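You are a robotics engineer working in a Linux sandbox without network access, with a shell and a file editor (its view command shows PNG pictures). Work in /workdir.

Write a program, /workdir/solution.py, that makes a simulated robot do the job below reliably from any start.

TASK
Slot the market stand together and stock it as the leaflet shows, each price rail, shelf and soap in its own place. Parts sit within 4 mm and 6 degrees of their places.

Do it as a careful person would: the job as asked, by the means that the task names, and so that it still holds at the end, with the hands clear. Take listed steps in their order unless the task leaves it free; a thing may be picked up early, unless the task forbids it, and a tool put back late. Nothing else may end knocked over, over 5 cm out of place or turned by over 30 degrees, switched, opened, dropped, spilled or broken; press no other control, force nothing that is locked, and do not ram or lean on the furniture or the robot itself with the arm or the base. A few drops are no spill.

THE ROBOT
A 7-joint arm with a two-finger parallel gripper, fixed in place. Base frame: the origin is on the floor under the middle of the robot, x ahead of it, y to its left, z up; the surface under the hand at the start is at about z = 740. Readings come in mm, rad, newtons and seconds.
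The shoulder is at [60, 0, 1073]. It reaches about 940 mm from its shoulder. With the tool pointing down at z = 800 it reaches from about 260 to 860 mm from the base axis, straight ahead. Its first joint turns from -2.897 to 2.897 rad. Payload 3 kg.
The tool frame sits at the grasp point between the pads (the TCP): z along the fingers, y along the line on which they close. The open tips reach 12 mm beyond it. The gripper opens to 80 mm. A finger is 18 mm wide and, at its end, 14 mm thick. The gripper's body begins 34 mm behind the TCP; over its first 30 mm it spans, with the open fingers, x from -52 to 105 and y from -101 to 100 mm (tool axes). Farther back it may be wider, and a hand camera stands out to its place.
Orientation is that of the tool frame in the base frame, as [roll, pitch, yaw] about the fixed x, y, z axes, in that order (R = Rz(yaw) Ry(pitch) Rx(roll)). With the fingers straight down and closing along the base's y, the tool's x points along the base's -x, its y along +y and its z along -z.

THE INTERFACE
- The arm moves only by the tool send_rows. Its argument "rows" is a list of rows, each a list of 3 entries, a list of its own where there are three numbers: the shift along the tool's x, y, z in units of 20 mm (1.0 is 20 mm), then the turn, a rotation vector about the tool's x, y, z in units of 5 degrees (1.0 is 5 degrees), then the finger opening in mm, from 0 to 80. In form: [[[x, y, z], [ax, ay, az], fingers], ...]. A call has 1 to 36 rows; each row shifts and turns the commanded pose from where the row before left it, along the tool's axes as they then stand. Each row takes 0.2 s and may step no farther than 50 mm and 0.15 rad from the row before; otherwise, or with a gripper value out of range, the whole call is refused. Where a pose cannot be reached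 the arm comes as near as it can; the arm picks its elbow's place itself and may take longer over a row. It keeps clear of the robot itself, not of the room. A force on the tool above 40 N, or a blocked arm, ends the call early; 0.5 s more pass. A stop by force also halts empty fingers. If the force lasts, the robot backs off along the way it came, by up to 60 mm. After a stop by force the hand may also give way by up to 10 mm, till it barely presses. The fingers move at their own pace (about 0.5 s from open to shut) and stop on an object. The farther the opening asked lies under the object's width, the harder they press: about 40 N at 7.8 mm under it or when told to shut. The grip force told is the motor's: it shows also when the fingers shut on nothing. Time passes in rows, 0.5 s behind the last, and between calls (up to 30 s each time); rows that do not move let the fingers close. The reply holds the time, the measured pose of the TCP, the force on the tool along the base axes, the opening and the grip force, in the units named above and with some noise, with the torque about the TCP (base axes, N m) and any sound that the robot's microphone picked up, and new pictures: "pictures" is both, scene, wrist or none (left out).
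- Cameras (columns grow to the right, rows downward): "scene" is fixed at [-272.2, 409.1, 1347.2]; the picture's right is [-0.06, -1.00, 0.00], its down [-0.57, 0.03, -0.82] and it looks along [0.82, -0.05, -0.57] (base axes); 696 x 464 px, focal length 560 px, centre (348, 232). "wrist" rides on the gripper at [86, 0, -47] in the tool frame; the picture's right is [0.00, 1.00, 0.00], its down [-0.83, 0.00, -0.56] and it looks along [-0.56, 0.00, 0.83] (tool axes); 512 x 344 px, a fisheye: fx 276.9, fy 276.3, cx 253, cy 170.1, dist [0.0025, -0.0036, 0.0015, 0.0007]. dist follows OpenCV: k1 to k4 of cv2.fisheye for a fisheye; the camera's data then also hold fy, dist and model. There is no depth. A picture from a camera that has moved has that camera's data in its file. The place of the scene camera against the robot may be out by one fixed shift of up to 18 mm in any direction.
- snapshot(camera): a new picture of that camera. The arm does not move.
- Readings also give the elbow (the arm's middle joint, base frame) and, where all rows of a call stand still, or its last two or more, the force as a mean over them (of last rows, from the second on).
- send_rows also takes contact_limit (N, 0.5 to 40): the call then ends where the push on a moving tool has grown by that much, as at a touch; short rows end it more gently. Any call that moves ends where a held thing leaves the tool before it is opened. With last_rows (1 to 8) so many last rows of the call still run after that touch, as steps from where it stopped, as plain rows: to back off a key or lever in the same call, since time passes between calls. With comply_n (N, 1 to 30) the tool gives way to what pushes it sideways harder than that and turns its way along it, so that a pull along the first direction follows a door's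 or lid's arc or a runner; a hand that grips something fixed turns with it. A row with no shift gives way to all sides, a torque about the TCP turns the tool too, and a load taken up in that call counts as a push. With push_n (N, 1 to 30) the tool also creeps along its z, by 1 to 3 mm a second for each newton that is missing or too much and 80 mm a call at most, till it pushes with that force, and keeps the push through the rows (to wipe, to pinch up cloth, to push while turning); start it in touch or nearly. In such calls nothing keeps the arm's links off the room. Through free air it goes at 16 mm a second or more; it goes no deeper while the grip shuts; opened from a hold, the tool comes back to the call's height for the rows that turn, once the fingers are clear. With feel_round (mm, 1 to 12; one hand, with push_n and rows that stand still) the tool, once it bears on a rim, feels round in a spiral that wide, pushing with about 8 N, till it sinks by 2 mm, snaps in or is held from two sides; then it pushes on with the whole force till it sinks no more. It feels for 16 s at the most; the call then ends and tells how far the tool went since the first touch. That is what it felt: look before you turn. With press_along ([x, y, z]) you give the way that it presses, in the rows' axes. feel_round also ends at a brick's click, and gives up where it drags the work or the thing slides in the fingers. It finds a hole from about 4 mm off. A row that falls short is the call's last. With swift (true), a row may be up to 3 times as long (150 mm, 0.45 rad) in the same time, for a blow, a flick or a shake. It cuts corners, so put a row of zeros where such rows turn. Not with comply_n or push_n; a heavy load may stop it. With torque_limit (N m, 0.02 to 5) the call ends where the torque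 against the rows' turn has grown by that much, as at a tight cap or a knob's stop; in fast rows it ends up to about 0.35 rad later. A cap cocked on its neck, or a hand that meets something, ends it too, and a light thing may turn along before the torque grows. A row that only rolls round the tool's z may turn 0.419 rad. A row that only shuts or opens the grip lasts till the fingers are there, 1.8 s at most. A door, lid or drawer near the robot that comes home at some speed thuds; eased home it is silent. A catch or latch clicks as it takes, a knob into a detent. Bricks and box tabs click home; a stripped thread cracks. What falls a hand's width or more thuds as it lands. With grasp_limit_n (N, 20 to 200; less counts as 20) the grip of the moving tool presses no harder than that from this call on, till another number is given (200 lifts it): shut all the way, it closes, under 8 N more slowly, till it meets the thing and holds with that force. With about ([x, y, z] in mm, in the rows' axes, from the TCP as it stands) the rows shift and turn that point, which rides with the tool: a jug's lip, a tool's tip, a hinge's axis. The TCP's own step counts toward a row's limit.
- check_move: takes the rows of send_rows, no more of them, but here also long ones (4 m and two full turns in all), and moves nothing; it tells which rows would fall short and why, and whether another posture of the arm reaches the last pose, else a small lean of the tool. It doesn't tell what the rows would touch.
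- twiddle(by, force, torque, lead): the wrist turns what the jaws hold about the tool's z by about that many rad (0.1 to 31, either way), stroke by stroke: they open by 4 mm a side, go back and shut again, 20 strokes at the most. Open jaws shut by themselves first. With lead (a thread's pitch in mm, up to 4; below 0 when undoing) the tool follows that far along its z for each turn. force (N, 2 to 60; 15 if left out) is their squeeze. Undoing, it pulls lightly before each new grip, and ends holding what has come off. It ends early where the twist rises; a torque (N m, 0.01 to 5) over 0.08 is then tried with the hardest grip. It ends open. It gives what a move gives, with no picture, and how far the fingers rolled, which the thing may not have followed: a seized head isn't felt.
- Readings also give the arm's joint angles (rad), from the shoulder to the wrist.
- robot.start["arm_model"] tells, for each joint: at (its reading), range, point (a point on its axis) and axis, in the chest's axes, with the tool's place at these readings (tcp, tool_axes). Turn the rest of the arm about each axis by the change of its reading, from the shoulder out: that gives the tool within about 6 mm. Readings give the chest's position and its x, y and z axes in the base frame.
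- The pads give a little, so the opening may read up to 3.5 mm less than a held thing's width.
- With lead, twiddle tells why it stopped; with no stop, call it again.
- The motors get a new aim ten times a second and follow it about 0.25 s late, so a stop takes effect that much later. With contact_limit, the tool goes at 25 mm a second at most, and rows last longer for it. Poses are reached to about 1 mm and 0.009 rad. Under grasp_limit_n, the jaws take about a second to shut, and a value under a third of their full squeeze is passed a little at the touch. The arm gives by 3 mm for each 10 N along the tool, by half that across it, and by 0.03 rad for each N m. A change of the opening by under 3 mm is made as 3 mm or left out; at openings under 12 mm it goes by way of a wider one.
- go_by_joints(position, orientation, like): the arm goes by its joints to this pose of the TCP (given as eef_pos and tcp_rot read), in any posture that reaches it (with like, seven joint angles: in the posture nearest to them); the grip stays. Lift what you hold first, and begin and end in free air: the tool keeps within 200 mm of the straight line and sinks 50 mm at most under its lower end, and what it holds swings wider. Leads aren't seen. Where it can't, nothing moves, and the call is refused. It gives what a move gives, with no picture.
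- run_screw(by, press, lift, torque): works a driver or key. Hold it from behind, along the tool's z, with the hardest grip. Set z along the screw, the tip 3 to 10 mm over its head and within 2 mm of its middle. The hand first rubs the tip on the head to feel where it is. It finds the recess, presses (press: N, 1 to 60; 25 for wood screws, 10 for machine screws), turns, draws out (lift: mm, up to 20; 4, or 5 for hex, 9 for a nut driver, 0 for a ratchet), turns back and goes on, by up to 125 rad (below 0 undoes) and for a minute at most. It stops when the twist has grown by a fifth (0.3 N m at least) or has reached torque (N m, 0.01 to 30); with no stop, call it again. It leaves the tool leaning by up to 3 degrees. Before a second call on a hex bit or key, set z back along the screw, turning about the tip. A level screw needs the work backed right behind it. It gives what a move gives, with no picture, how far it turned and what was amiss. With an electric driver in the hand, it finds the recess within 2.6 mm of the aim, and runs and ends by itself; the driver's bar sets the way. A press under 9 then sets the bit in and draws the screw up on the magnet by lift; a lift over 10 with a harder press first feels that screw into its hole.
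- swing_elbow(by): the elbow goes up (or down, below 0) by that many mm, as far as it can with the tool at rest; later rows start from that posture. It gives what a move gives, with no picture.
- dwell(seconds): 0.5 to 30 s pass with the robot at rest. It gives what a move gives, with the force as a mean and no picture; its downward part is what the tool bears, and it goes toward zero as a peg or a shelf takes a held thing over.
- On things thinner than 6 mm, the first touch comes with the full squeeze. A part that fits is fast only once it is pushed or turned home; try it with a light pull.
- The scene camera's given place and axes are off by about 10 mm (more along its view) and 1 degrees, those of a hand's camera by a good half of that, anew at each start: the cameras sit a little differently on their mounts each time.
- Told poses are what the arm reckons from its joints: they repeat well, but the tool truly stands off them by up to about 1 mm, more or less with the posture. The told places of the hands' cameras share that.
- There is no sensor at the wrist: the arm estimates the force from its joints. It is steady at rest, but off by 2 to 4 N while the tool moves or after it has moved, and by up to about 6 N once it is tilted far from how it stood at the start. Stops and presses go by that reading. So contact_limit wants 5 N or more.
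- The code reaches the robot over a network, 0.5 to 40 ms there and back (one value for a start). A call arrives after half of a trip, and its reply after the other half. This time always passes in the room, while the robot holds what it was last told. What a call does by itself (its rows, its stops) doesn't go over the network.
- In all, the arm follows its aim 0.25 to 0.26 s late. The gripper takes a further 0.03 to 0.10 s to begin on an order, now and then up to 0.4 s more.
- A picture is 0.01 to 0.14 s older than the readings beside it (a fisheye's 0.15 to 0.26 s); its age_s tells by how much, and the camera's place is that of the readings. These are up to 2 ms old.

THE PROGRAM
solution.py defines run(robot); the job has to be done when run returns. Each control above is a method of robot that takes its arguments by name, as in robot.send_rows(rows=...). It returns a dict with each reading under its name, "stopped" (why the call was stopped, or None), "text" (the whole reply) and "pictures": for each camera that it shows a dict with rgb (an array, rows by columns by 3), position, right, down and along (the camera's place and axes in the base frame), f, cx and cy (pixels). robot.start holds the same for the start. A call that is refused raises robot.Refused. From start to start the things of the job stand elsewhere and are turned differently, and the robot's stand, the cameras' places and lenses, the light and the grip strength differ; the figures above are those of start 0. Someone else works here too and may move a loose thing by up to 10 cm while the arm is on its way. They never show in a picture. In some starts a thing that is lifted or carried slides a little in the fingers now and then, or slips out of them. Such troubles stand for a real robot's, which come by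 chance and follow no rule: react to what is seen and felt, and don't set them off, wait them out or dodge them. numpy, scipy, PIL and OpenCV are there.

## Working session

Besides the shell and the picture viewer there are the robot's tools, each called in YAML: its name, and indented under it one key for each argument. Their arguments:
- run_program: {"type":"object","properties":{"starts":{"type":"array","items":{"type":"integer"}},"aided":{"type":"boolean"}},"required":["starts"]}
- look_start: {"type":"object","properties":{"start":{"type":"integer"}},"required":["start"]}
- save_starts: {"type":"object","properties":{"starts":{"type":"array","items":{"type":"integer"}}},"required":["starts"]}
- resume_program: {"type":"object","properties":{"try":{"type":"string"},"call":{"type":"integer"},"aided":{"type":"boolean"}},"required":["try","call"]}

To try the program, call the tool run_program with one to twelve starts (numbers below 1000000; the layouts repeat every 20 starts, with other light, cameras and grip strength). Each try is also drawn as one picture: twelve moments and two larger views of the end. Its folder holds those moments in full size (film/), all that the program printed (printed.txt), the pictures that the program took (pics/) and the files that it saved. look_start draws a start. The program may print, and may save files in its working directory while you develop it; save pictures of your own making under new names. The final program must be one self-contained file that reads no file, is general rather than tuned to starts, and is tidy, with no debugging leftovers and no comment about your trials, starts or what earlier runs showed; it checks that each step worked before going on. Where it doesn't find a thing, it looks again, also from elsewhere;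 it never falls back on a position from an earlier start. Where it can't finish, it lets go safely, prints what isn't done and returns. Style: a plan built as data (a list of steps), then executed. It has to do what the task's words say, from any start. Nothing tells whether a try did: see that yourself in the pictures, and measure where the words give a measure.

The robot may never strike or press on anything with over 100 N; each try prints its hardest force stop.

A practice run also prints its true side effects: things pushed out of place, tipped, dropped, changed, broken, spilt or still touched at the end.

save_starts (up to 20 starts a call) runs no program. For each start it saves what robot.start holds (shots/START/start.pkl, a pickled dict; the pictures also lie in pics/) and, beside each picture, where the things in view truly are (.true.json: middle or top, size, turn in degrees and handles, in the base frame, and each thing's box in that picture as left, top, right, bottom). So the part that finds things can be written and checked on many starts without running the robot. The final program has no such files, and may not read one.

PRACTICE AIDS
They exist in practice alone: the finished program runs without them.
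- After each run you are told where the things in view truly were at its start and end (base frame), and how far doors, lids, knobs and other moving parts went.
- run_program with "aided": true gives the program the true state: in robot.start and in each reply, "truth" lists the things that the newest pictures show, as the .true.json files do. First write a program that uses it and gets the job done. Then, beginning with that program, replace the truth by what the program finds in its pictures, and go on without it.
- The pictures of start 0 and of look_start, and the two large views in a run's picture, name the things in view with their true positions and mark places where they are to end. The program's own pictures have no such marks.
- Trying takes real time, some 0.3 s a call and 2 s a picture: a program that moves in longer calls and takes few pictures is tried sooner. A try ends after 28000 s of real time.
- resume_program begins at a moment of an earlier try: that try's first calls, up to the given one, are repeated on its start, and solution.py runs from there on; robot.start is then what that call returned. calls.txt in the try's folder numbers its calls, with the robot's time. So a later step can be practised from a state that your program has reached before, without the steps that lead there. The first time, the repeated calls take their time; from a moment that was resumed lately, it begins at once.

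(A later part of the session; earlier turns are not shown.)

```bash
cd /workdir; wc -l src/*.py; cat src/a_geometry.py src/b_shapes.py
```

```text
  115 src/a_geometry.py
  320 src/b_shapes.py
  281 src/c_camera.py
  125 src/d_search.py
  164 src/e_arm.py
  254 src/f_bench.py
  185 src/g_grips.py
  184 src/h_hand.py
  193 src/i_job.py
 1821 total
"""Slot the market stand together and stock it as its leaflet shows.

The hand camera is calibrated on the stand's base, every part is found by its colour and
measured by fitting its edges, and a plan of steps (part, seat) is carried out.  Each part
is measured again in the hand just above its seat, felt home, and checked by eye.
Lengths are in mm; a pose is a 4 x 4 matrix; a part's origin is the middle of its underside.
"""
import copy
import itertools
from contextlib import suppress
from dataclasses import dataclass, field
from functools import cache, cached_property

import cv2
import numpy as np
from scipy.ndimage import map_coordinates
from scipy.spatial import ConvexHull, cKDTree
from scipy.spatial.transform import Rotation

# ---------------------------------------------------------------- poses

UP = np.array([0.0, 0.0, 1.0])
QUARTER_TURNS = [np.diag([0, 0, 0, 1.0]) + np.pad(R.round(), (0, 1)) for R in Rotation.create_group("O").as_matrix()]


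def pose(x=0.0, y=0.0, z=0.0, yaw=0.0, pitch=0.0, roll=0.0):
    """A pose from a place and angles in degrees."""
    T = np.eye(4)
    T[:3, :3] = Rotation.from_euler("xyz", [roll, pitch, yaw], degrees=True).as_matrix()
    T[:3, 3] = x, y, z
    return T


def twist(v):
    """A pose from a shift and a rotation vector; of several rows, one pose each."""
    T = np.zeros((*v.shape[:-1], 4, 4))
    T[..., :3, :3] = cv2.Rodrigues(v[3:])[0] if v.ndim == 1 else Rotation.from_rotvec(v[:, 3:]).as_matrix()
    T[..., :3, 3], T[..., 3, 3] = v[..., :3], 1.0
    return T


def untwist(T):
    return np.r_[T[:3, 3], Rotation.from_matrix(T[:3, :3]).as_rotvec()]


def inv(T):
    out = np.eye(4)
    out[:3, :3] = T[:3, :3].T
    out[:3, 3] = -T[:3, :3].T @ T[:3, 3]
    return out


def apply(T, points):
    return np.asarray(points, float) @ T[:3, :3].T + T[:3, 3]


def apply_each(poses, points):
    return points @ poses[:, :3, :3].transpose(0, 2, 1) + poses[:, None, :3, 3]


def shifted(T, by):
    """T moved along the base axes."""
    out = T.copy()
    out[:3, 3] += by
    return out


def raised(T, dz):
    return shifted(T, dz * UP)


def backed(T, by):
    """T moved back along its own z."""
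    return shifted(T, -by * T[:3, 2])


def turned_about(point, turn):
    return shifted(turn, point - apply(turn, point))


def between(A, B, s):
    """The pose a share s of the way from A to B."""
    return A @ twist(s * untwist(inv(A) @ B))


def yaw_of(T):
    return float(np.degrees(np.arctan2(T[1, 0], T[0, 0])))


def upright(T, z):
    return pose(T[0, 3], T[1, 3], z, yaw_of(T))


def turned_like(T, like):
    """T or T turned half round, whichever is nearer to `like`."""
    return T @ pose(yaw=180 * round(wrap(yaw_of(like) - yaw_of(T)) / 180))


def wrap(angle, period=360.0):
    return (angle + period / 2) % period - period / 2


def unit(v):
    return v / (np.linalg.norm(v, axis=-1, keepdims=True) + 1e-12)


def gap(A, B):
    """Distance between two poses' origins."""
    return float(np.linalg.norm(A[:3, 3] - B[:3, 3]))


def turn_between(A, B):
    return float(np.degrees(np.linalg.norm(untwist(inv(A) @ B)[3:])))


# ---------------------------------------------------------------- the parts' shapes

GROOVE_X = 96.0                       # the side panels stand this far from the middle
GROOVE_FLOOR, RACK_FLOOR = 5.0, 4.0
RISERS = (-90.0, -38.0, 14.0)         # where each step of a panel begins ...
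TREADS = (51.0, 91.0, 131.0)          # ... and how high it is
POST_Y, POST_TOP, POST_SLOT_Y, POST_SLOT_FLOOR = 66.0, 191.0, 78.0, 171.0
SLOT_AT, TAB_AT, TAB_HEIGHT, CHAMFER = 9.0, 25.0, 8.0, 1.2
RAIL_HEIGHT, SIGN_HEIGHT, SIGN_NOTCH = 34.0, 80.0, 16.0
SHELF_THICK, POCKET_RIM, POCKET_FLOOR = 9.0, 8.2, 4.4
POCKETS = {"tin": (-60.0, 0.0, 60.0), "soap": (-60.0, 0.0, 60.0), "candle": (-42.0, 42.0)}
PANEL_PITCH = 52.0                    # in their rack
FAR = 30.0                            # clearances count up to this
PLAN_SCALE = 0.342                    # of the leaflet's view from above


@dataclass
class Shape:
    """Boxes that fill a thing, points on its edges and coloured points on its faces.

    An edge row holds the point, the edge's direction, the normals of the two faces that
    meet there and a vector across each of these faces.
    """
    boxes: np.ndarray
    edges: np.ndarray
    paint: list = field(default_factory=list)
    round: bool = False
    colour: str = None                # beside every edge, if there is one such
    variants: tuple = ()              # shapes with other edges, where the light decides which ones show

    def __post_init__(self):
        self.boxes = np.array(self.boxes, float).reshape(-1, 2, 3)
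        self.low, self.high = self.boxes[:, 0].min(0), self.boxes[:, 1].max(0)
        self.middle = (self.low + self.high) / 2
        self.radius = float(np.linalg.norm(self.high - self.middle))

    @cached_property
    def skin(self):
        points = np.vstack([box_skin(*box, max(5.0, self.radius / 30)) for box in self.boxes])
        if self.round:
            points[:, :2] = unit(points[:, :2]) * abs(points[:, :2]).max(1, keepdims=True)
        return np.vstack([points, self.boxes.mean(1)])

    def distance(self, points):
        """How near the nearest of the points comes; below zero if it is inside."""
        near = points[(abs(points - self.middle) < self.high - self.middle + FAR).all(1)]
        if self.round:
            near = np.c_[np.linalg.norm(near[:, :2], axis=1), 0 * near[:, 0], near[:, 2]]
        out = np.maximum(self.boxes[:, 0] - near[:, None], near[:, None] - self.boxes[:, 1])
        lengths = np.linalg.norm(np.maximum(out, 0), axis=-1) + np.minimum(out.max(-1), 0)
        return float(lengths.min(initial=FAR))

    def lowest(self, T):
        """The height of its lowest point at the pose T."""
        halves = np.diff(self.boxes, axis=1)[:, 0] / 2
        drops = halves @ abs(T[2, :3])
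        if self.round:
            drops = halves[:, 0] * np.linalg.norm(T[2, :2]) + halves[:, 2] * abs(T[2, 2])
        return float((apply(T, self.boxes.mean(1))[:, 2] - drops).min())


def lattice(low, high, step):
    axes = [np.linspace(a, b, int(np.ceil((b - a) / step)) + 1) for a, b in zip(low, high)]
    return np.stack(np.meshgrid(*axes, indexing="ij"), -1).reshape(-1, len(axes))


def box_skin(low, high, step=9.0):
    points = lattice(low, high, step)
    return points[((points == low) | (points == high)).any(1)]


def edge(a, b, normals, across, margin=1.5, least=4):
    length = np.linalg.norm(b - a)
    margin = min(margin, length / 2)
    count = 1 if length < 3 else max(least, int(length / 3))
    at = margin + (length - 2 * margin) * (np.arange(count) + 0.5) / count
    along = (b - a) / length
    return [[a + s * along, along, *normals, *across] for s in at]


def prism(outline, axis, low, high, smooth=False, hole=False, least=4):
    """Edges of an anticlockwise outline drawn out along an axis; of a hole, those round its floor."""
    others = [i for i in range(3) if i != axis]
    up = np.eye(3)[axis]
    corners = np.zeros((len(outline), 3))
    corners[:, others] = outline
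    sides = np.roll(corners, -1, 0) - corners
    normals = np.zeros_like(sides)
    normals[:, others] = unit(sides[:, others[::-1]] * [1, -1]) * (-1 if hole else 1)
    depth, rows = (high - low) * up, []
    for i, (a, side, n) in enumerate(zip(corners, sides, normals)):
        if hole:
            rows += edge(a + high * up, a + side + high * up, (up, n), (0 * n, 0 * n))
            rows += edge(a + low * up, a + side + low * up, (n, n), (8 * n, 8 * n))
            continue
        rows += edge(a + high * up, a + side + high * up, (up, n), (-8 * n, -depth))
        rows += edge(a + low * up, a + side + low * up, (-up, n), (-8 * n, depth))
        flat = smooth or n @ normals[i - 1] > 0.9
        across = (0 * side, 0 * side) if flat else (side, -sides[i - 1])
        rows += edge(a + low * up, a + high * up, (n, normals[i - 1]), across, 1.0, least)
    return np.array(rows)


def chamfered(outline, sizes):
    """The outline with each corner cut off by its size."""
    outline = np.array(outline, float)
    before, after = unit(np.roll(outline, 1, 0) - outline), unit(np.roll(outline, -1, 0) - outline)
    return np.array([point for corner, size, *sides in zip(outline, sizes, before, after)
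                     for point in ([corner + size * side for side in sides] if size else [corner])])


def oblong(x, y, width, depth):
    return np.array([[-1, -1], [1, -1], [1, 1], [-1, 1]]) * [width / 2, depth / 2] + [x, y]


def circle(x, radius, count=56):
    angles = 2 * np.pi * np.arange(count) / count
    return np.c_[x + radius * np.cos(angles), radius * np.sin(angles)]


def level(outline, z):
    return np.c_[outline, np.full(len(outline), z)]


def base_shape():
    top = lattice((-116, -94, 20), (116, 94, 20), 22)
    ends = np.vstack([lattice((x, -84, 20), (x, 84, 20), 14) for x in (-GROOVE_X, GROOVE_X)])
    around = box_skin(np.array([-130.0, -108, 0]), np.array([130.0, 108, 40]), 20)
    around = around[(around[:, 2] == 20)] * [1, 1, 0.5]
    paint = [("walnut", top[abs(abs(top[:, 0]) - GROOVE_X) > 8], 1.0), ("dark", ends, 0.3),
             ("table", around, 0.7)]
    return Shape([(-122, -100, 0), (122, 100, 20)], prism(oblong(0, 0, 244, 200), 2, 0, 20), paint)


def panel_shape():
    top, boxes = [], []
    for y, z in zip(RISERS, TREADS):
        slot, tab, floor = y + SLOT_AT, y + TAB_AT, z - RAIL_HEIGHT / 2
        top += [(y, z), (slot - 3.3, z), (slot - 3.3, floor), (slot + 3.3, floor), (slot + 3.3, z),
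                (tab - 8, z), (tab - 8, z + TAB_HEIGHT), (tab + 8, z + TAB_HEIGHT), (tab + 8, z),
                (y + 52, z)]
    floor = POST_SLOT_FLOOR
    top += [(POST_Y, POST_TOP), (74.7, POST_TOP), (74.7, floor), (81.3, floor), (81.3, POST_TOP),
            (90, POST_TOP)]
    for (y0, z0), (y1, _) in zip(top, top[1:]):
        if y1 > y0:
            boxes.append([(-3, y0, 0), (3, y1, z0)])
    inside = np.vstack([lattice((0, a[1] + 2, b[2] - 3), (0, b[1] - 2, b[2] - 3), 8) for a, b in boxes]
                       + [lattice((0, y, 26), (0, y, z), 16)
                          for y, z in ((-87, 45), (-35, 85), (17, 125), (69, 185), (87, 185))])
    beside = np.vstack([lattice((0, y + 8, z + 22), (0, y + 40, z + 22), 10)
                        for y, z in zip(RISERS, TREADS)] + [lattice((0, 98, 30), (0, 98, 190), 16)])
    leads = CHAMFER * np.array([0, 1, 0, 0, 1, 0, 1, 1, 0, 0] * 3 + [0, 1, 0, 0, 1, 0, 0, 0])
    edges = prism(chamfered([*top, (90, 0), (-90, 0)], leads)[::-1], 0, -3, 3)
    return Shape(boxes, edges, [("birch", inside, 1.0), ("birch", beside, -0.3)], colour="birch")


def plate_shape(colour, height, notch, arch=0.0):
    """A price rail or the sign: a plate along x with two notches in its lower edge."""
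    foot = [(-112, 0)]
    for x in (-GROOVE_X, GROOVE_X):
        foot += [(x - 3.3, 0), (x - 3.3, notch), (x + 3.3, notch), (x + 3.3, 0)]
    xs = 112 * np.cos(np.linspace(0, np.pi, 13 if arch else 2))
    zs = height - arch * (1 - np.sqrt(1 - (xs / 112) ** 2))
    boxes = [[(x1, -3, 0), (x0, 3, min(z0, z1))] for x0, x1, z0, z1 in zip(xs, xs[1:], zs, zs[1:])]
    edges = prism(np.array(foot + [(112, 0)] + list(zip(xs, zs))), 1, -3, 3, least=12)
    brow = height - arch - 2
    inside = lattice((-109, 0, brow), (109, 0, brow), 6)
    if arch:
        inside = np.vstack([inside, lattice((-50, 0, height - 5), (50, 0, height - 5), 10)])
    beyond = np.array([(s * x, 0, brow) for s in (-1, 1) for x in (116, 120, 124)])
    return Shape(boxes, edges, [(colour, inside, 1.0), (colour, beyond, -0.2)], colour=colour)


def shelf_shape(ware):
    """Its walnut top shows no edge against its own walnut sides, but they do against the birch below."""
    pockets = [oblong(x, 0, 41.7, 21.6) if ware == "soap" else circle(x, 18.6 if ware == "tin" else 20.5)
               for x in POCKETS[ware]]
    outer = prism(oblong(0, 0, 230, 50), 2, 0, SHELF_THICK)
    upper, lower = outer[:, 2, 2] > 0.5, outer[:, 2, 2] < -0.5
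    seam = outer[upper].copy()
    seam[:, 0, 2], seam[:, 2], seam[:, 4], seam[:, 5] = POCKET_FLOOR, seam[:, 3], 4 * UP, -5 * UP
    outer[upper, 4:], outer[lower, 5] = 0, 5 * UP
    edges = [outer, seam, *(prism(p, 2, POCKET_FLOOR, POCKET_RIM, hole=True) for p in pockets)]
    top = lattice((-111, -22, SHELF_THICK), (111, 22, SHELF_THICK), 7.5)
    inward = np.max([[cv2.pointPolygonTest(p.astype(np.float32), (x, y), True) for x, y, _ in top]
                     for p in pockets], 0)
    paint = [("walnut", top[inward < -2], 0.6), ("birch", top[inward > 3] - 2 * UP, 0.6),
             ("birch", top[inward < -2], -0.6)]
    half = pockets[0][:, 1].max()
    xs = [-115, *(f(p[:, 0]) for p in pockets for f in (min, max)), 115]
    boxes = [[(-115, -25, 0), (115, 25, POCKET_FLOOR)]]
    boxes += [[(-115, y0, 0), (115, y1, POCKET_RIM)] for y0, y1 in ((-25, -half), (half, 25))]
    boxes += [[(x0, -25, 0), (x1, 25, POCKET_RIM)] for x0, x1 in zip(xs[::2], xs[1::2])]
    return Shape(boxes, np.vstack(edges), paint)


def soap_shape(colour):
    inside = lattice((-18, -8, 4), (18, 8, 45), 12)
    beside = level(circle(0, 1, 16) * [29, 17], 46)
    return Shape([(-20, -10, 0), (20, 10, 46)], prism(oblong(0, 0, 39.1, 19.2), 2, 1.6, 45.7),
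                 [(colour, inside, 1.2), (colour, beside, -0.3)], colour=colour)


def candle_shape():
    inside = np.vstack([level(circle(0, r, 12), z) for r, z in ((18, 5), (18, 24), (18, 43), (8, 43))])
    return Shape([(-20, -20, 0), (20, 20, 43.5)], prism(circle(0, 19.8), 2, 2.3, 43.2, smooth=True),
                 [("lilac", inside, 1.2), ("lilac", level(circle(0, 26, 16), 43), -0.3)], True, "lilac")


def disc(radius, z):
    """The edge round a flat patch of colour that faces up."""
    edges = prism(circle(0, radius), 2, 0, z, smooth=True)
    edges = edges[edges[:, 2, 2] > 0.5]
    edges[:, 3], edges[:, 4:] = UP, 6 * edges[:, 3:4]
    return edges


def tin_shape():
    """Its metal mirrors what is round it; so the label shows, or the lid in a glare, and at times the body."""
    box, label, body = [(-18, -18, 0), (18, 18, 22.5)], disc(16.05, 22.7), prism(circle(0, 17.6), 2, 0.8, 21, smooth=True)
    inside = np.vstack([level(circle(0, r, 14), 22) for r in (14, 11, 6)])
    variants = (Shape(box, label, colour="label"), Shape(box, disc(17.7, 21.6), colour="label"),
                Shape(box, np.vstack([label, body[body[:, 2, 2] < 0.5]])))
    return Shape(box, label, [("label", inside, 1.2), ("label", level(circle(0, 23, 16), 22), -1.0)],
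                 True, "label", variants)


def leaflet_shape():
    """The board, about the middle of its view from above, which lies in the x-y plane."""
    rim = oblong(0, 0, 244 * PLAN_SCALE, 200 * PLAN_SCALE)
    ring = np.vstack([np.linspace(a, b, 8) for a, b in zip(rim, np.roll(rim, 1, 0))])
    edges = prism(rim, 2, -1, 0)
    edges = edges[edges[:, 2, 2] > 0.5]
    edges[:, 3], edges[:, 4:] = UP, 6 * edges[:, 3:4]
    dots = PLAN_SCALE * np.array([(x, y + TAB_AT, 0) for x in (-54, -48, 48, 54) for y in RISERS])
    paint = [("ink", level(0.9 * ring, 0), 0.4), ("paper", level(1.14 * ring, 0), 0.4), ("ware", dots, 0.4)]
    return Shape([(-315, -50, -8), (113, 300, -0.5)], edges, paint)


def block(width, depth, height):
    return Shape([(-width / 2, -depth / 2, 0), (width / 2, depth / 2, height)],
                 prism(oblong(0, 0, width, depth), 2, 0, height))


def edges_at(edges, T):
    return edges @ T[:3, :3].T + np.outer(np.eye(6)[0], T[:3, 3])


def joined(pieces):
    """One shape from pairs of a shape and its pose, all square to each other."""
    boxes, edges, paint = [], [], []
    for shape, T in pieces:
        boxes.append(np.sort(apply(T, shape.boxes), axis=1))
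        edges.append(edges_at(shape.edges, T))
        paint += [(colour, apply(T, points), weight / len(pieces)) for colour, points, weight in shape.paint]
    return Shape(np.vstack(boxes), np.vstack(edges), paint)


def panel_pair_shape():
    """Both panels, as they stand in their rack."""
    shape = joined([(panel_shape(), pose(x, 0, RACK_FLOOR)) for x in (-PANEL_PITCH / 2, PANEL_PITCH / 2)])
    rack = [lattice((x, -94, 20), (x, 94, 20), 16) for x in (-38, 38)] + [lattice((-16, -94, 20), (16, -60, 20), 12)]
    shape.paint.append(("grey", np.vstack(rack), 0.6))
    return shape


SOAPS = ("green", "pink", "blue")
RAIL_COLOUR = {"tin": "yellow", "soap": "teal", "candle": "purple"}
SHAPES = {
    "base": base_shape(),
    "panel": panel_shape(),
    "sign": plate_shape("rose", SIGN_HEIGHT, SIGN_NOTCH, arch=20.0),
    "candle": candle_shape(),
    "tin": tin_shape(),
    "leaflet": leaflet_shape(),
    "panel pair": panel_pair_shape(),
    **{f"{ware} rail": plate_shape(colour, RAIL_HEIGHT, RAIL_HEIGHT / 2) for ware, colour in RAIL_COLOUR.items()},
    **{f"{ware} shelf": shelf_shape(ware) for ware in POCKETS},
    **{f"{colour} soap": soap_shape(colour) for colour in SOAPS},
}


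@cache
def hand_shape(opening):
    """The gripper in the tool frame: body, cameras, wrist and fingers."""
    boxes = [[(-22, -101, -60), (22, 101, -34)], [(-32, -103, -125), (32, 103, -60)],
             [(-55, -48, -125), (-22, 48, -52)], [(68, -17, -75), (106, 17, -33)],
             [(32, -10, -125), (90, 10, -75)], [(-65, -65, -300), (65, 65, -125)]]
    for side in (-1, 1):
        for inner, outer, half, z0, z1 in ((0, 14, 9, -8, 12), (5, 20, 10, -15, -8), (8, 27, 11, -34, -15)):
            y0, y1 = sorted((side * (opening / 2 + inner), side * (opening / 2 + outer)))
            boxes.append([(-half, y0, z0), (half, y1, z1)])
    return Shape(boxes, np.zeros((0, 6, 3)))


@dataclass(eq=False)
class Thing:
    kind: str
    shape: Shape
    T: np.ndarray
    seat: np.ndarray = None       # its pose in the base's frame, once it has been put there

    @property
    def family(self):
        return self.kind.split()[-1]

    @property
    def middle(self):
        return apply(self.T, self.shape.middle)


def clearance(shape, T, things):
    """The room between a shape at T and the things."""
    middle, back = apply(T, shape.middle), inv(T)
    points = [apply(back @ thing.T, thing.shape.skin) for thing in things
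              if np.linalg.norm(thing.middle - middle) < thing.shape.radius + shape.radius + FAR]
    return shape.distance(np.vstack(points)) if points else FAR
```

```bash
cd /workdir; cat src/c_camera.py src/d_search.py
```

```text
# ---------------------------------------------------------------- pictures and edge fitting


class View:
    """One picture.  `mount` is shared by a camera's pictures and holds its calibration."""

    def __init__(self, picture, mount=None, tool=None, opening=80.0):
        self.rgb = np.asarray(picture["rgb"])
        self.smooth = cv2.GaussianBlur(self.rgb.astype(np.float32), (0, 0), 0.7)
        u, _, vt = np.linalg.svd(np.array([picture["right"], picture["down"], picture["along"]]).T)
        self.told = np.eye(4)
        self.told[:3, :3], self.told[:3, 3] = u @ vt, picture["position"]
        self.focal = np.array([picture["f"], picture.get("fy", picture["f"])])
        self.centre = np.array([picture["cx"], picture["cy"]])
        self.dist = picture["dist"] if picture.get("model") == "fisheye" else None
        self.mount = np.zeros(6) if mount is None else mount
        self.tool, self.opening = tool, opening
        self.classes = self.free = None
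        self.trust = 0.3 if self.dist is None else 1.0        # the scene camera sees less finely

    @property
    def T(self):
        return self.told @ twist(self.mount)

    def from_tool(self):
        """The same picture with the tool's frame for the base frame."""
        view = copy.copy(self)
        view.told, view.tool = inv(self.tool) @ self.told, np.eye(4)
        return view

    def project(self, points):
        local = apply(inv(self.T), points)
        if self.dist is None:
            return local[..., :2] / np.maximum(local[..., 2:], 1e-3) * self.focal + self.centre
        r = np.hypot(local[..., 0], local[..., 1]) + 1e-9
        angle = np.arctan2(r, local[..., 2])
        bent = angle * np.polyval([*self.dist[::-1], 1.0], angle ** 2)
        return local[..., :2] * (bent / r)[..., None] * self.focal + self.centre

    def rays(self, pixels):
        flat = (np.asarray(pixels, float) - self.centre) / self.focal
        if self.dist is not None:
            bent = np.linalg.norm(flat, axis=-1, keepdims=True) + 1e-9
            angle = bent / np.polyval([*self.dist[::-1], 1.0], bent ** 2)
            flat = flat / bent * np.tan(angle)
        return unit(np.concatenate([flat, np.ones_like(flat[..., :1])], -1)) @ self.T[:3, :3].T

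    def on_level(self, pixels, z):
        """Where the pixels' rays meet the height z; far away where they don't."""
        rays, eye = self.rays(pixels), self.T[:3, 3]
        return eye + rays * ((z - eye[2]) / np.minimum(rays[..., 2:], -1e-3))

    def inside(self, pixels, margin=3):
        size = np.array(self.rgb.shape[1::-1])
        return ((pixels >= margin) & (pixels <= size - 1 - margin)).all(-1)

    def across(self, edges, T):
        """The pixels of the edge points of a thing at T, and the unit vectors across the edges there."""
        points = apply(T, edges[:, 0])
        pixels = self.project(points)
        tangent = unit(self.project(points + 0.2 * edges[:, 1] @ T[:3, :3].T) - pixels)
        return pixels, tangent[:, ::-1] * [1, -1]

    def colours(self, pixels):
        return np.stack([map_coordinates(self.smooth[..., c], [pixels[..., 1], pixels[..., 0]],
                                         order=1, mode="nearest") for c in range(3)], -1)

    def beside(self, colour, pixels, normal):
        """1 where the colour lies on either side of the pixels, much less where it doesn't."""
        if colour is None:
            return 1.0
        sides = [map_coordinates(self.classes[colour], np.moveaxis(side[..., ::-1], -1, 0), order=1)
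                 for side in (pixels + 1.5 * normal, pixels - 1.5 * normal)]
        return np.clip(0.15 + 2 * np.maximum(*sides), 0, 1)

    def hidden(self, points, shape, T, grow):
        """Which points lie behind a shape whose boxes are grown by `grow`."""
        eye, local = apply(inv(T), self.T[:3, 3]), apply(inv(T), points)
        low, high = shape.boxes[:, 0] - grow, shape.boxes[:, 1] + grow
        apart = ((eye < low) | (eye > high)).any(1)
        rate = 1 / (local - eye + 1e-9)[:, None]
        t0, t1 = (low[apart] - eye) * rate, (high[apart] - eye) * rate
        enter, leave = np.minimum(t0, t1).max(-1), np.maximum(t0, t1).min(-1)
        return ((enter < leave) & (enter < 1) & (leave > 0)).any(1)

    def hand_mask(self, grow):
        """True in the pixels of the hand camera that the gripper may cover."""
        mask = np.zeros(self.rgb.shape[:2], np.uint8)
        if self.dist is not None:
            hand = hand_shape(round(self.opening))
            for low, high in hand.boxes[np.abs(hand.boxes[:, :, 0]).max(1) < 25]:
                pixels = self.project(apply(self.tool, box_skin(low - grow, high + grow)))
                corners = cv2.convexHull(pixels.astype(np.int32))
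                if high[1] - low[1] < 100:
                    cv2.fillConvexPoly(mask, corners, 1)
            rim = apply(self.tool, lattice((22 + grow, -110, -34 + grow), (22 + grow, 110, -34 + grow), 10))
            rim = np.vstack([self.project(rim), [(900, 900), (-400, 900)]])
            cv2.fillPoly(mask, [rim.astype(np.int32)], 1)
        return mask > 0


def visible_edges(view, shape, T, others=(), slack=1.0):
    """The edge rows that show clearly in a view, and how near each one's neighbour edge is."""
    edges = shape.edges
    world = edges_at(edges, T)
    points = world[:, 0]
    sight = unit(view.T[:3, 3] - points)
    facing = np.einsum("nk,njk->nj", sight, world[:, 2:4]) > 0
    pixels, normal = view.across(edges, T)
    widths = np.abs(np.einsum("njk,nk->nj", view.project(points[:, None] + world[:, 4:]) - pixels[:, None], normal))
    room = np.where(facing.all(1), widths.min(1), 99.0)
    keep = facing.any(1) & (room > 3.0) & view.inside(pixels, 5) & (abs((sight * world[:, 1]).sum(1)) < 0.97)
    index = np.flatnonzero(keep)
    column, row = np.round(pixels[index]).astype(int).T
    index = index[~view.hand_mask(slack)[row, column]]
    if len(shape.boxes) > 1:
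        index = index[~view.hidden(points[index], shape, T, -0.25)]
    for other in others:
        index = index[~view.hidden(points[index], other.shape, other.T, slack)]
    return edges[index], room[index]


def match_edges(view, edges, room, T, reach, colour=None):
    """Look across each edge for the picture's nearest clear step, best one beside the thing's colour."""
    pixels, normal = view.across(edges, T)
    offsets = np.arange(-reach - 1, reach + 1.01, 0.5)
    lines = pixels[:, None] + offsets[None, :, None] * normal[:, None]
    profile = view.colours(lines)
    step = np.linalg.norm(profile[:, 2:] - profile[:, :-2], axis=-1)
    left, middle, right = step[:, :-2], step[:, 1:-1], step[:, 2:]
    offsets = offsets[2:-2]
    peaks = (middle >= left) & (middle > right) & (abs(offsets) < np.maximum(room[:, None] * 0.6, 2))
    peaks = peaks * view.beside(colour, lines[:, 2:-2], normal[:, None])
    merit = peaks * np.sqrt(middle) * np.exp(-0.5 * (offsets / (0.8 * reach)) ** 2)
    best = np.arange(len(edges)), merit.argmax(1)
    left, middle, right = left[best], middle[best], right[best]
    offset = offsets[best[1]] + 0.25 * (left - right) / np.minimum(left - 2 * middle + right, -1e-6)
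    floor = 2.0 + 0.015 * profile.mean((1, 2))
    weight = np.clip(middle / floor - 1, 0, 3) / 3 * peaks[best]
    return pixels + np.clip(offset, -reach, reach)[:, None] * normal, normal, weight


def solve(residuals, x, sigma, weight, scale):
    """A few robust Gauss-Newton steps on x, which is drawn toward zero by the prior sigma."""
    steps = np.minimum(sigma, np.tile([0.1] * 3 + [1e-3] * 3, len(x) // 6))
    r = residuals(x)
    J = np.stack([(residuals(x + h * e) - r) / h for h, e in zip(steps, np.eye(len(x)))], 1)
    dx = np.zeros(len(x))
    for spread in (2 * scale, scale, scale, scale, scale):
        w = weight / (1 + ((r + J @ dx) / spread) ** 2) ** 2 / max(1.0, scale) ** 2
        information = J.T @ (J * w[:, None]) + np.diag(1 / sigma ** 2)
        dx = -np.linalg.solve(information, J.T @ (w * r) + x / sigma ** 2)
    return x + dx, r + J @ dx


@dataclass
class Fit:
    T: np.ndarray
    share: float          # of the edge points expected in view, those that were found
    count: int
    merit: float          # for comparing fits: the clear edge points found, less those missed

    @property
    def good(self):
        return self.share > 0.55 and self.count > 25


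def best_of(fits):
    return max(fits, key=lambda fit: fit.merit)


def spread_of(x, y, z, roll, pitch, yaw):
    return np.r_[x, y, z, np.radians([roll, pitch, yaw])]


def pivot_of(shape, T):
    """An upright frame in the middle of a thing, square to it."""
    x, y, _ = T[:3, np.argmin(abs(T[2, :2]))]
    return pose(*apply(T, shape.middle), np.degrees(np.arctan2(y, x)))


def fit_edges(views, shape, T, sigma, others=(), reaches=(6, 4, 3, 2, 2), about=None, slack=1.0):
    """Refine the pose T, whose errors in the frame `about` are as large as sigma."""
    if shape.variants:
        return best_of(fit_edges(views, variant, T, sigma, others, reaches, about) for variant in shape.variants)
    about = pivot_of(shape, T) if about is None else about
    x, found, local = np.zeros(6), Fit(T, 0.0, 0, -np.inf), inv(about) @ T

    def placed(x):
        return about @ twist(x) @ local

    for turn, reach in enumerate(reaches):
        if turn < 3:
            shown = [visible_edges(v, shape, placed(x), others, slack) for v in views]
        matches = [(v, e[:, 0], *match_edges(v, e, room, placed(x), reach, shape.colour))
                   for v, (e, room) in zip(views, shown) if len(e)]
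        if not matches:
            break
        weight = np.concatenate([m[-1] for m in matches])
        trust = np.concatenate([np.full(len(m[1]), m[0].trust) for m in matches])

        def residuals(x):
            return np.concatenate([((v.project(apply(placed(x), p)) - seen) * n).sum(1)
                                   for v, p, seen, n, _ in matches])

        x, r = solve(residuals, x, sigma, weight, reach / 2)
        hits = (abs(r) < 1.0) & (weight > 0)
        merit = trust @ np.where(hits, np.minimum(2 * weight, 1) - r ** 2 / 2, -1) - np.sum((x / sigma) ** 2) / 4
        found = Fit(placed(x), float(hits.mean()), int(hits.sum()), merit)
    return found


def edge_strength(view, shape, T, others, poses):
    """For each of the poses near T, the sum of the picture's steps in colour across the edges."""
    edges = visible_edges(view, shape, T, others)[0]
    edges = edges[::1 + len(edges) // 160]
    normal = view.across(edges, T)[1]
    pixels = view.project(apply_each(poses, edges[:, 0]))
    step = np.linalg.norm(view.colours(pixels + 2 * normal) - view.colours(pixels - 2 * normal), axis=-1)
    return np.where(view.inside(pixels), np.tanh(step / 12) * view.beside(shape.colour, pixels, normal), 0.4).sum(-1)


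def fit_widely(views, shape, T, sigma, span, others=(), about=None):
    """Like fit_edges, where the pose T may also be out by as much as `span`."""
    about = pivot_of(shape, T) if about is None else about
    best = best_of(fit_edges(views, shape, T, sigma, others, reaches, about) for reaches in ((6, 4, 3, 2, 2), (2, 2, 2)))
    random = np.random.default_rng(0)
    for _ in range(3 * span.any()):
        steps = random.uniform(-1, 1, (2000, 6)) * (random.random((2000, 6)) < 0.6) * (span > 0)
        start = best.T if best.share > 0.4 else T
        poses = about @ twist(steps * span) @ inv(about) @ start
        scores = sum(edge_strength(view, shape, start, others, poses) for view in views)
        fits, tried = [], np.zeros(6)
        for _ in range(4):
            scores[abs(steps - tried).max(1) < 0.2] = -1
            tried = steps[scores.argmax()]
            fits.append(fit_edges(views, shape, poses[scores.argmax()], sigma, others, about=about))
        better = best_of(fits)
        if better.merit > best.merit + 4:
            best = better
        elif best.good:
            break
    return best


def align(view, things, middle):
    """Correct a camera's mount so that its picture agrees with the things round `middle`."""
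    edges = [edges_at(visible_edges(view, thing.shape, thing.T, [t for t in things if t is not thing])[0], thing.T)
             for thing in things if thing.shape.paint]
    everything = Shape(np.zeros((2, 3)), np.vstack(edges))
    fit = fit_widely([view], everything, np.eye(4), spread_of(15, 15, 15, 1, 1, 1), spread_of(50, 50, 0, 0, 0, 2),
                     about=pose(*middle))
    if fit.good:
        view.mount[:] = untwist(inv(view.told) @ inv(fit.T) @ view.T)


def calibrate(views, base_in_view, table, table_spread):
    """The camera's mount and the base's pose, from the base as each view alone shows it."""
    shape, mount, T = SHAPES["base"], views[0].mount, base_in_view[0]
    T = upright(T, table)
    sigma = np.r_[spread_of(12, 12, 12, 1.5, 1.5, 1.5), spread_of(60, 60, table_spread, 0.05, 0.05, 5)]
    x = np.r_[mount, np.zeros(6)]
    for reach in (3, 2, 2):
        matches = []
        for view, seen_at in zip(views, base_in_view):
            edges, room = visible_edges(view, shape, seen_at, slack=12.0)
            matches.append((view, edges[:, 0], *match_edges(view, edges, room, seen_at, reach)))

        def residuals(x):
            mount[:] = x[:6]
            return np.concatenate([((v.project(apply(T @ twist(x[6:]), p)) - seen) * n).sum(1)
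                                   for v, p, seen, n, _ in matches])

        weight = np.concatenate([m[-1] for m in matches])
        for scale in (30, 8, 2, 1) if reach == 3 else (1,):
            x = solve(residuals, x, sigma, weight, scale)[0]
        r = residuals(x)
        base_in_view = [T @ twist(x[6:])] * len(views)
    return base_in_view[0], float(np.mean((abs(r) < 1.0) & (weight > 0)))


# ---------------------------------------------------------------- finding things by their colours

# Log of red / green, log of blue / green and log brightness, each against the table's; their spreads.
COLOURS = {
    "table": ((0.00, 0.00, -0.15), (0.05, 0.04, 0.35)),
    "walnut": ((0.50, -0.40, -0.60), (0.05, 0.06, 0.22)),
    "dark": ((0.55, -0.50, -1.60), (0.20, 0.20, 0.30)),
    "birch": ((0.40, -0.46, -0.20), (0.04, 0.05, 0.27)),
    "grey": ((0.25, -0.18, -0.60), (0.05, 0.05, 0.30)),
    "paper": ((0.22, -0.21, 0.30), (0.05, 0.05, 0.25)),
    "yellow": ((0.38, -1.20, -0.08), (0.07, 0.25, 0.30)),
    "teal": ((-0.50, -0.15, -0.45), (0.13, 0.05, 0.30)),
    "purple": ((0.52, 0.41, -0.35), (0.07, 0.06, 0.25)),
    "rose": ((0.40, -0.15, 0.00), (0.05, 0.04, 0.28)),
    "lilac": ((0.41, 0.16, 0.05), (0.05, 0.05, 0.30)),
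    "green": ((-0.30, -0.58, -0.55), (0.14, 0.14, 0.35)),
    "pink": ((0.65, 0.07, -0.05), (0.08, 0.05, 0.30)),
    "blue": ((-0.32, 0.27, -0.40), (0.10, 0.05, 0.35)),
}


def tints(rgb):
    logs = np.log(rgb + 6.0)
    return np.stack([logs[..., 0] - logs[..., 1], logs[..., 2] - logs[..., 1], logs.mean(-1)], -1)


def bluish(rgb):
    tint = tints(rgb)
    return (tint[..., 1] - tint[..., 0] > 0.09) & (tint[..., 0] < -0.03)


def table_tint(views):
    pixels = np.vstack([view.smooth.reshape(-1, 3) for view in views])
    return np.median(tints(pixels[bluish(pixels)]), 0) if bluish(pixels).any() else np.zeros(3)


def classify(view, table):
    """Give the view, for each colour, a picture of how surely each pixel has it."""
    tint = (tints(view.smooth) - table).astype(np.float32)
    like = {name: np.exp(-0.5 * (((tint - np.float32(mean)) / np.float32(spread)) ** 2).sum(-1))
            for name, (mean, spread) in COLOURS.items()}
    total = sum(like.values()) + 0.004
    classes = {name: value / total for name, value in like.items()}
    glare = (view.smooth[..., 0] > 235) & (view.smooth[..., 1] > 205)
    classes["label"] = np.maximum(classes["yellow"], 0.7 * glare)
    classes["paper"] = np.maximum(classes["paper"], glare)
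    classes["ink"] = classes["walnut"] + classes["dark"]
    classes["ware"] = sum(classes[name] for name in ("yellow", "lilac", *SOAPS))
    view.classes, view.free = classes, ~view.hand_mask(2.0)


def sample(view, colour, points):
    """How surely the points have the colour in a view, and which of them it shows."""
    pixels = view.project(points)
    shown = view.inside(pixels, 0)
    column, row = np.moveaxis(np.round(pixels * shown[..., None]).astype(int), -1, 0)
    shown &= view.free[row, column]
    return view.classes[colour][row, column] * shown, shown


def likeness(views, shape, poses):
    """For each pose, how well the views bear out the shape's colours; about 1 at best."""
    score = np.zeros(len(poses))
    for colour, points, weight in shape.paint:
        points = points[::1 + len(points) // 90]
        world = apply_each(poses, points)
        hits, shown = np.sum([np.sum(sample(view, colour, world), -1) for view in views], 0)
        score += weight * hits / (shown + 0.15 * len(points))
    return score


def turned_to(rest, spots):
    """Poses for rows of x, y and yaw, of a thing whose height and tilt are those of `rest`."""
    poses = np.tile(np.eye(4), (len(spots), 1, 1))
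    poses[:, :3, :3] = Rotation.from_euler("z", spots[:, 2:], degrees=True).as_matrix()
    poses[:, :2, 3] = spots[:, :2]
    return poses @ rest


def score_map(views, shape, rest, low, high, cell=4.0):
    """The best rough score of a thing at rest at each spot of a box, and the x, y and yaw that give it."""
    pad = int(max(np.linalg.norm(points, axis=1).max() for _, points, _ in shape.paint) / cell) + 2
    xs, ys = (np.arange(a - pad * cell, b + (pad + 1) * cell, cell) for a, b in zip(low, high))
    grid = np.stack(np.meshgrid(xs, ys, indexing="ij"), -1)
    width, depth = len(xs) - 2 * pad, len(ys) - 2 * pad
    layers, probes = {}, []
    for colour, points, weight in shape.paint:
        points = apply(rest, points[::1 + len(points) // 70])
        for x, y, z in points:
            key = colour, round(z / 5) * 5
            if key not in layers:
                flat = level(grid.reshape(-1, 2), z)
                hits, shown = np.sum([sample(view, colour, flat) for view in views], 0)
                layers[key] = (hits / (shown + 0.15)).astype(np.float32).reshape(grid.shape[:2])
            probes.append((layers[key], np.float32(weight / len(points)), complex(x, y) / cell))
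    best, best_yaw = np.full((width, depth), -9.0), np.zeros((width, depth))
    for yaw in [0.0] if shape.round else np.arange(-180, 180, 450 / min(shape.radius, 120)):
        total, turn = np.zeros((width, depth), np.float32), np.exp(1j * np.radians(yaw))
        for layer, weight, point in probes:
            i, j = pad + round((turn * point).real), pad + round((turn * point).imag)
            total += weight * layer[i:i + width, j:j + depth]
        best_yaw[total > best] = yaw
        best = np.maximum(best, total)
    spots = np.dstack([grid[pad:-pad, pad:-pad], best_yaw])
    return best.ravel(), spots.reshape(-1, 3)


def search(views, shape, rest, low, high, allowed, keep=6):
    """The likeliest poses of a thing at rest, best first; `allowed` picks among rows of x, y."""
    scores, spots = score_map(views, shape, rest, low, high)
    chosen = allowed(spots[:, :2]) & (scores > 0.1)
    spots, found = spots[chosen][np.argsort(-scores[chosen])], []
    random = np.random.default_rng(0)
    while len(spots) and len(found) < keep:
        best = spots[0]
        spots = spots[np.linalg.norm((spots - best)[:, :2], axis=1) > 25]
        for spread in (4, 3, 2, 1):
            steps = random.normal(size=(60, 3)) * [spread, spread, spread * 50 / shape.radius * (not shape.round)]
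            near = best + np.vstack([np.zeros(3), steps * random.integers(0, 2, steps.shape)])
            scores = likeness(views, shape, turned_to(rest, near))
            best = near[scores.argmax()]
        found.append((float(scores.max()), turned_to(rest, best[None])[0]))
    return sorted(found, key=lambda entry: -entry[0])
```

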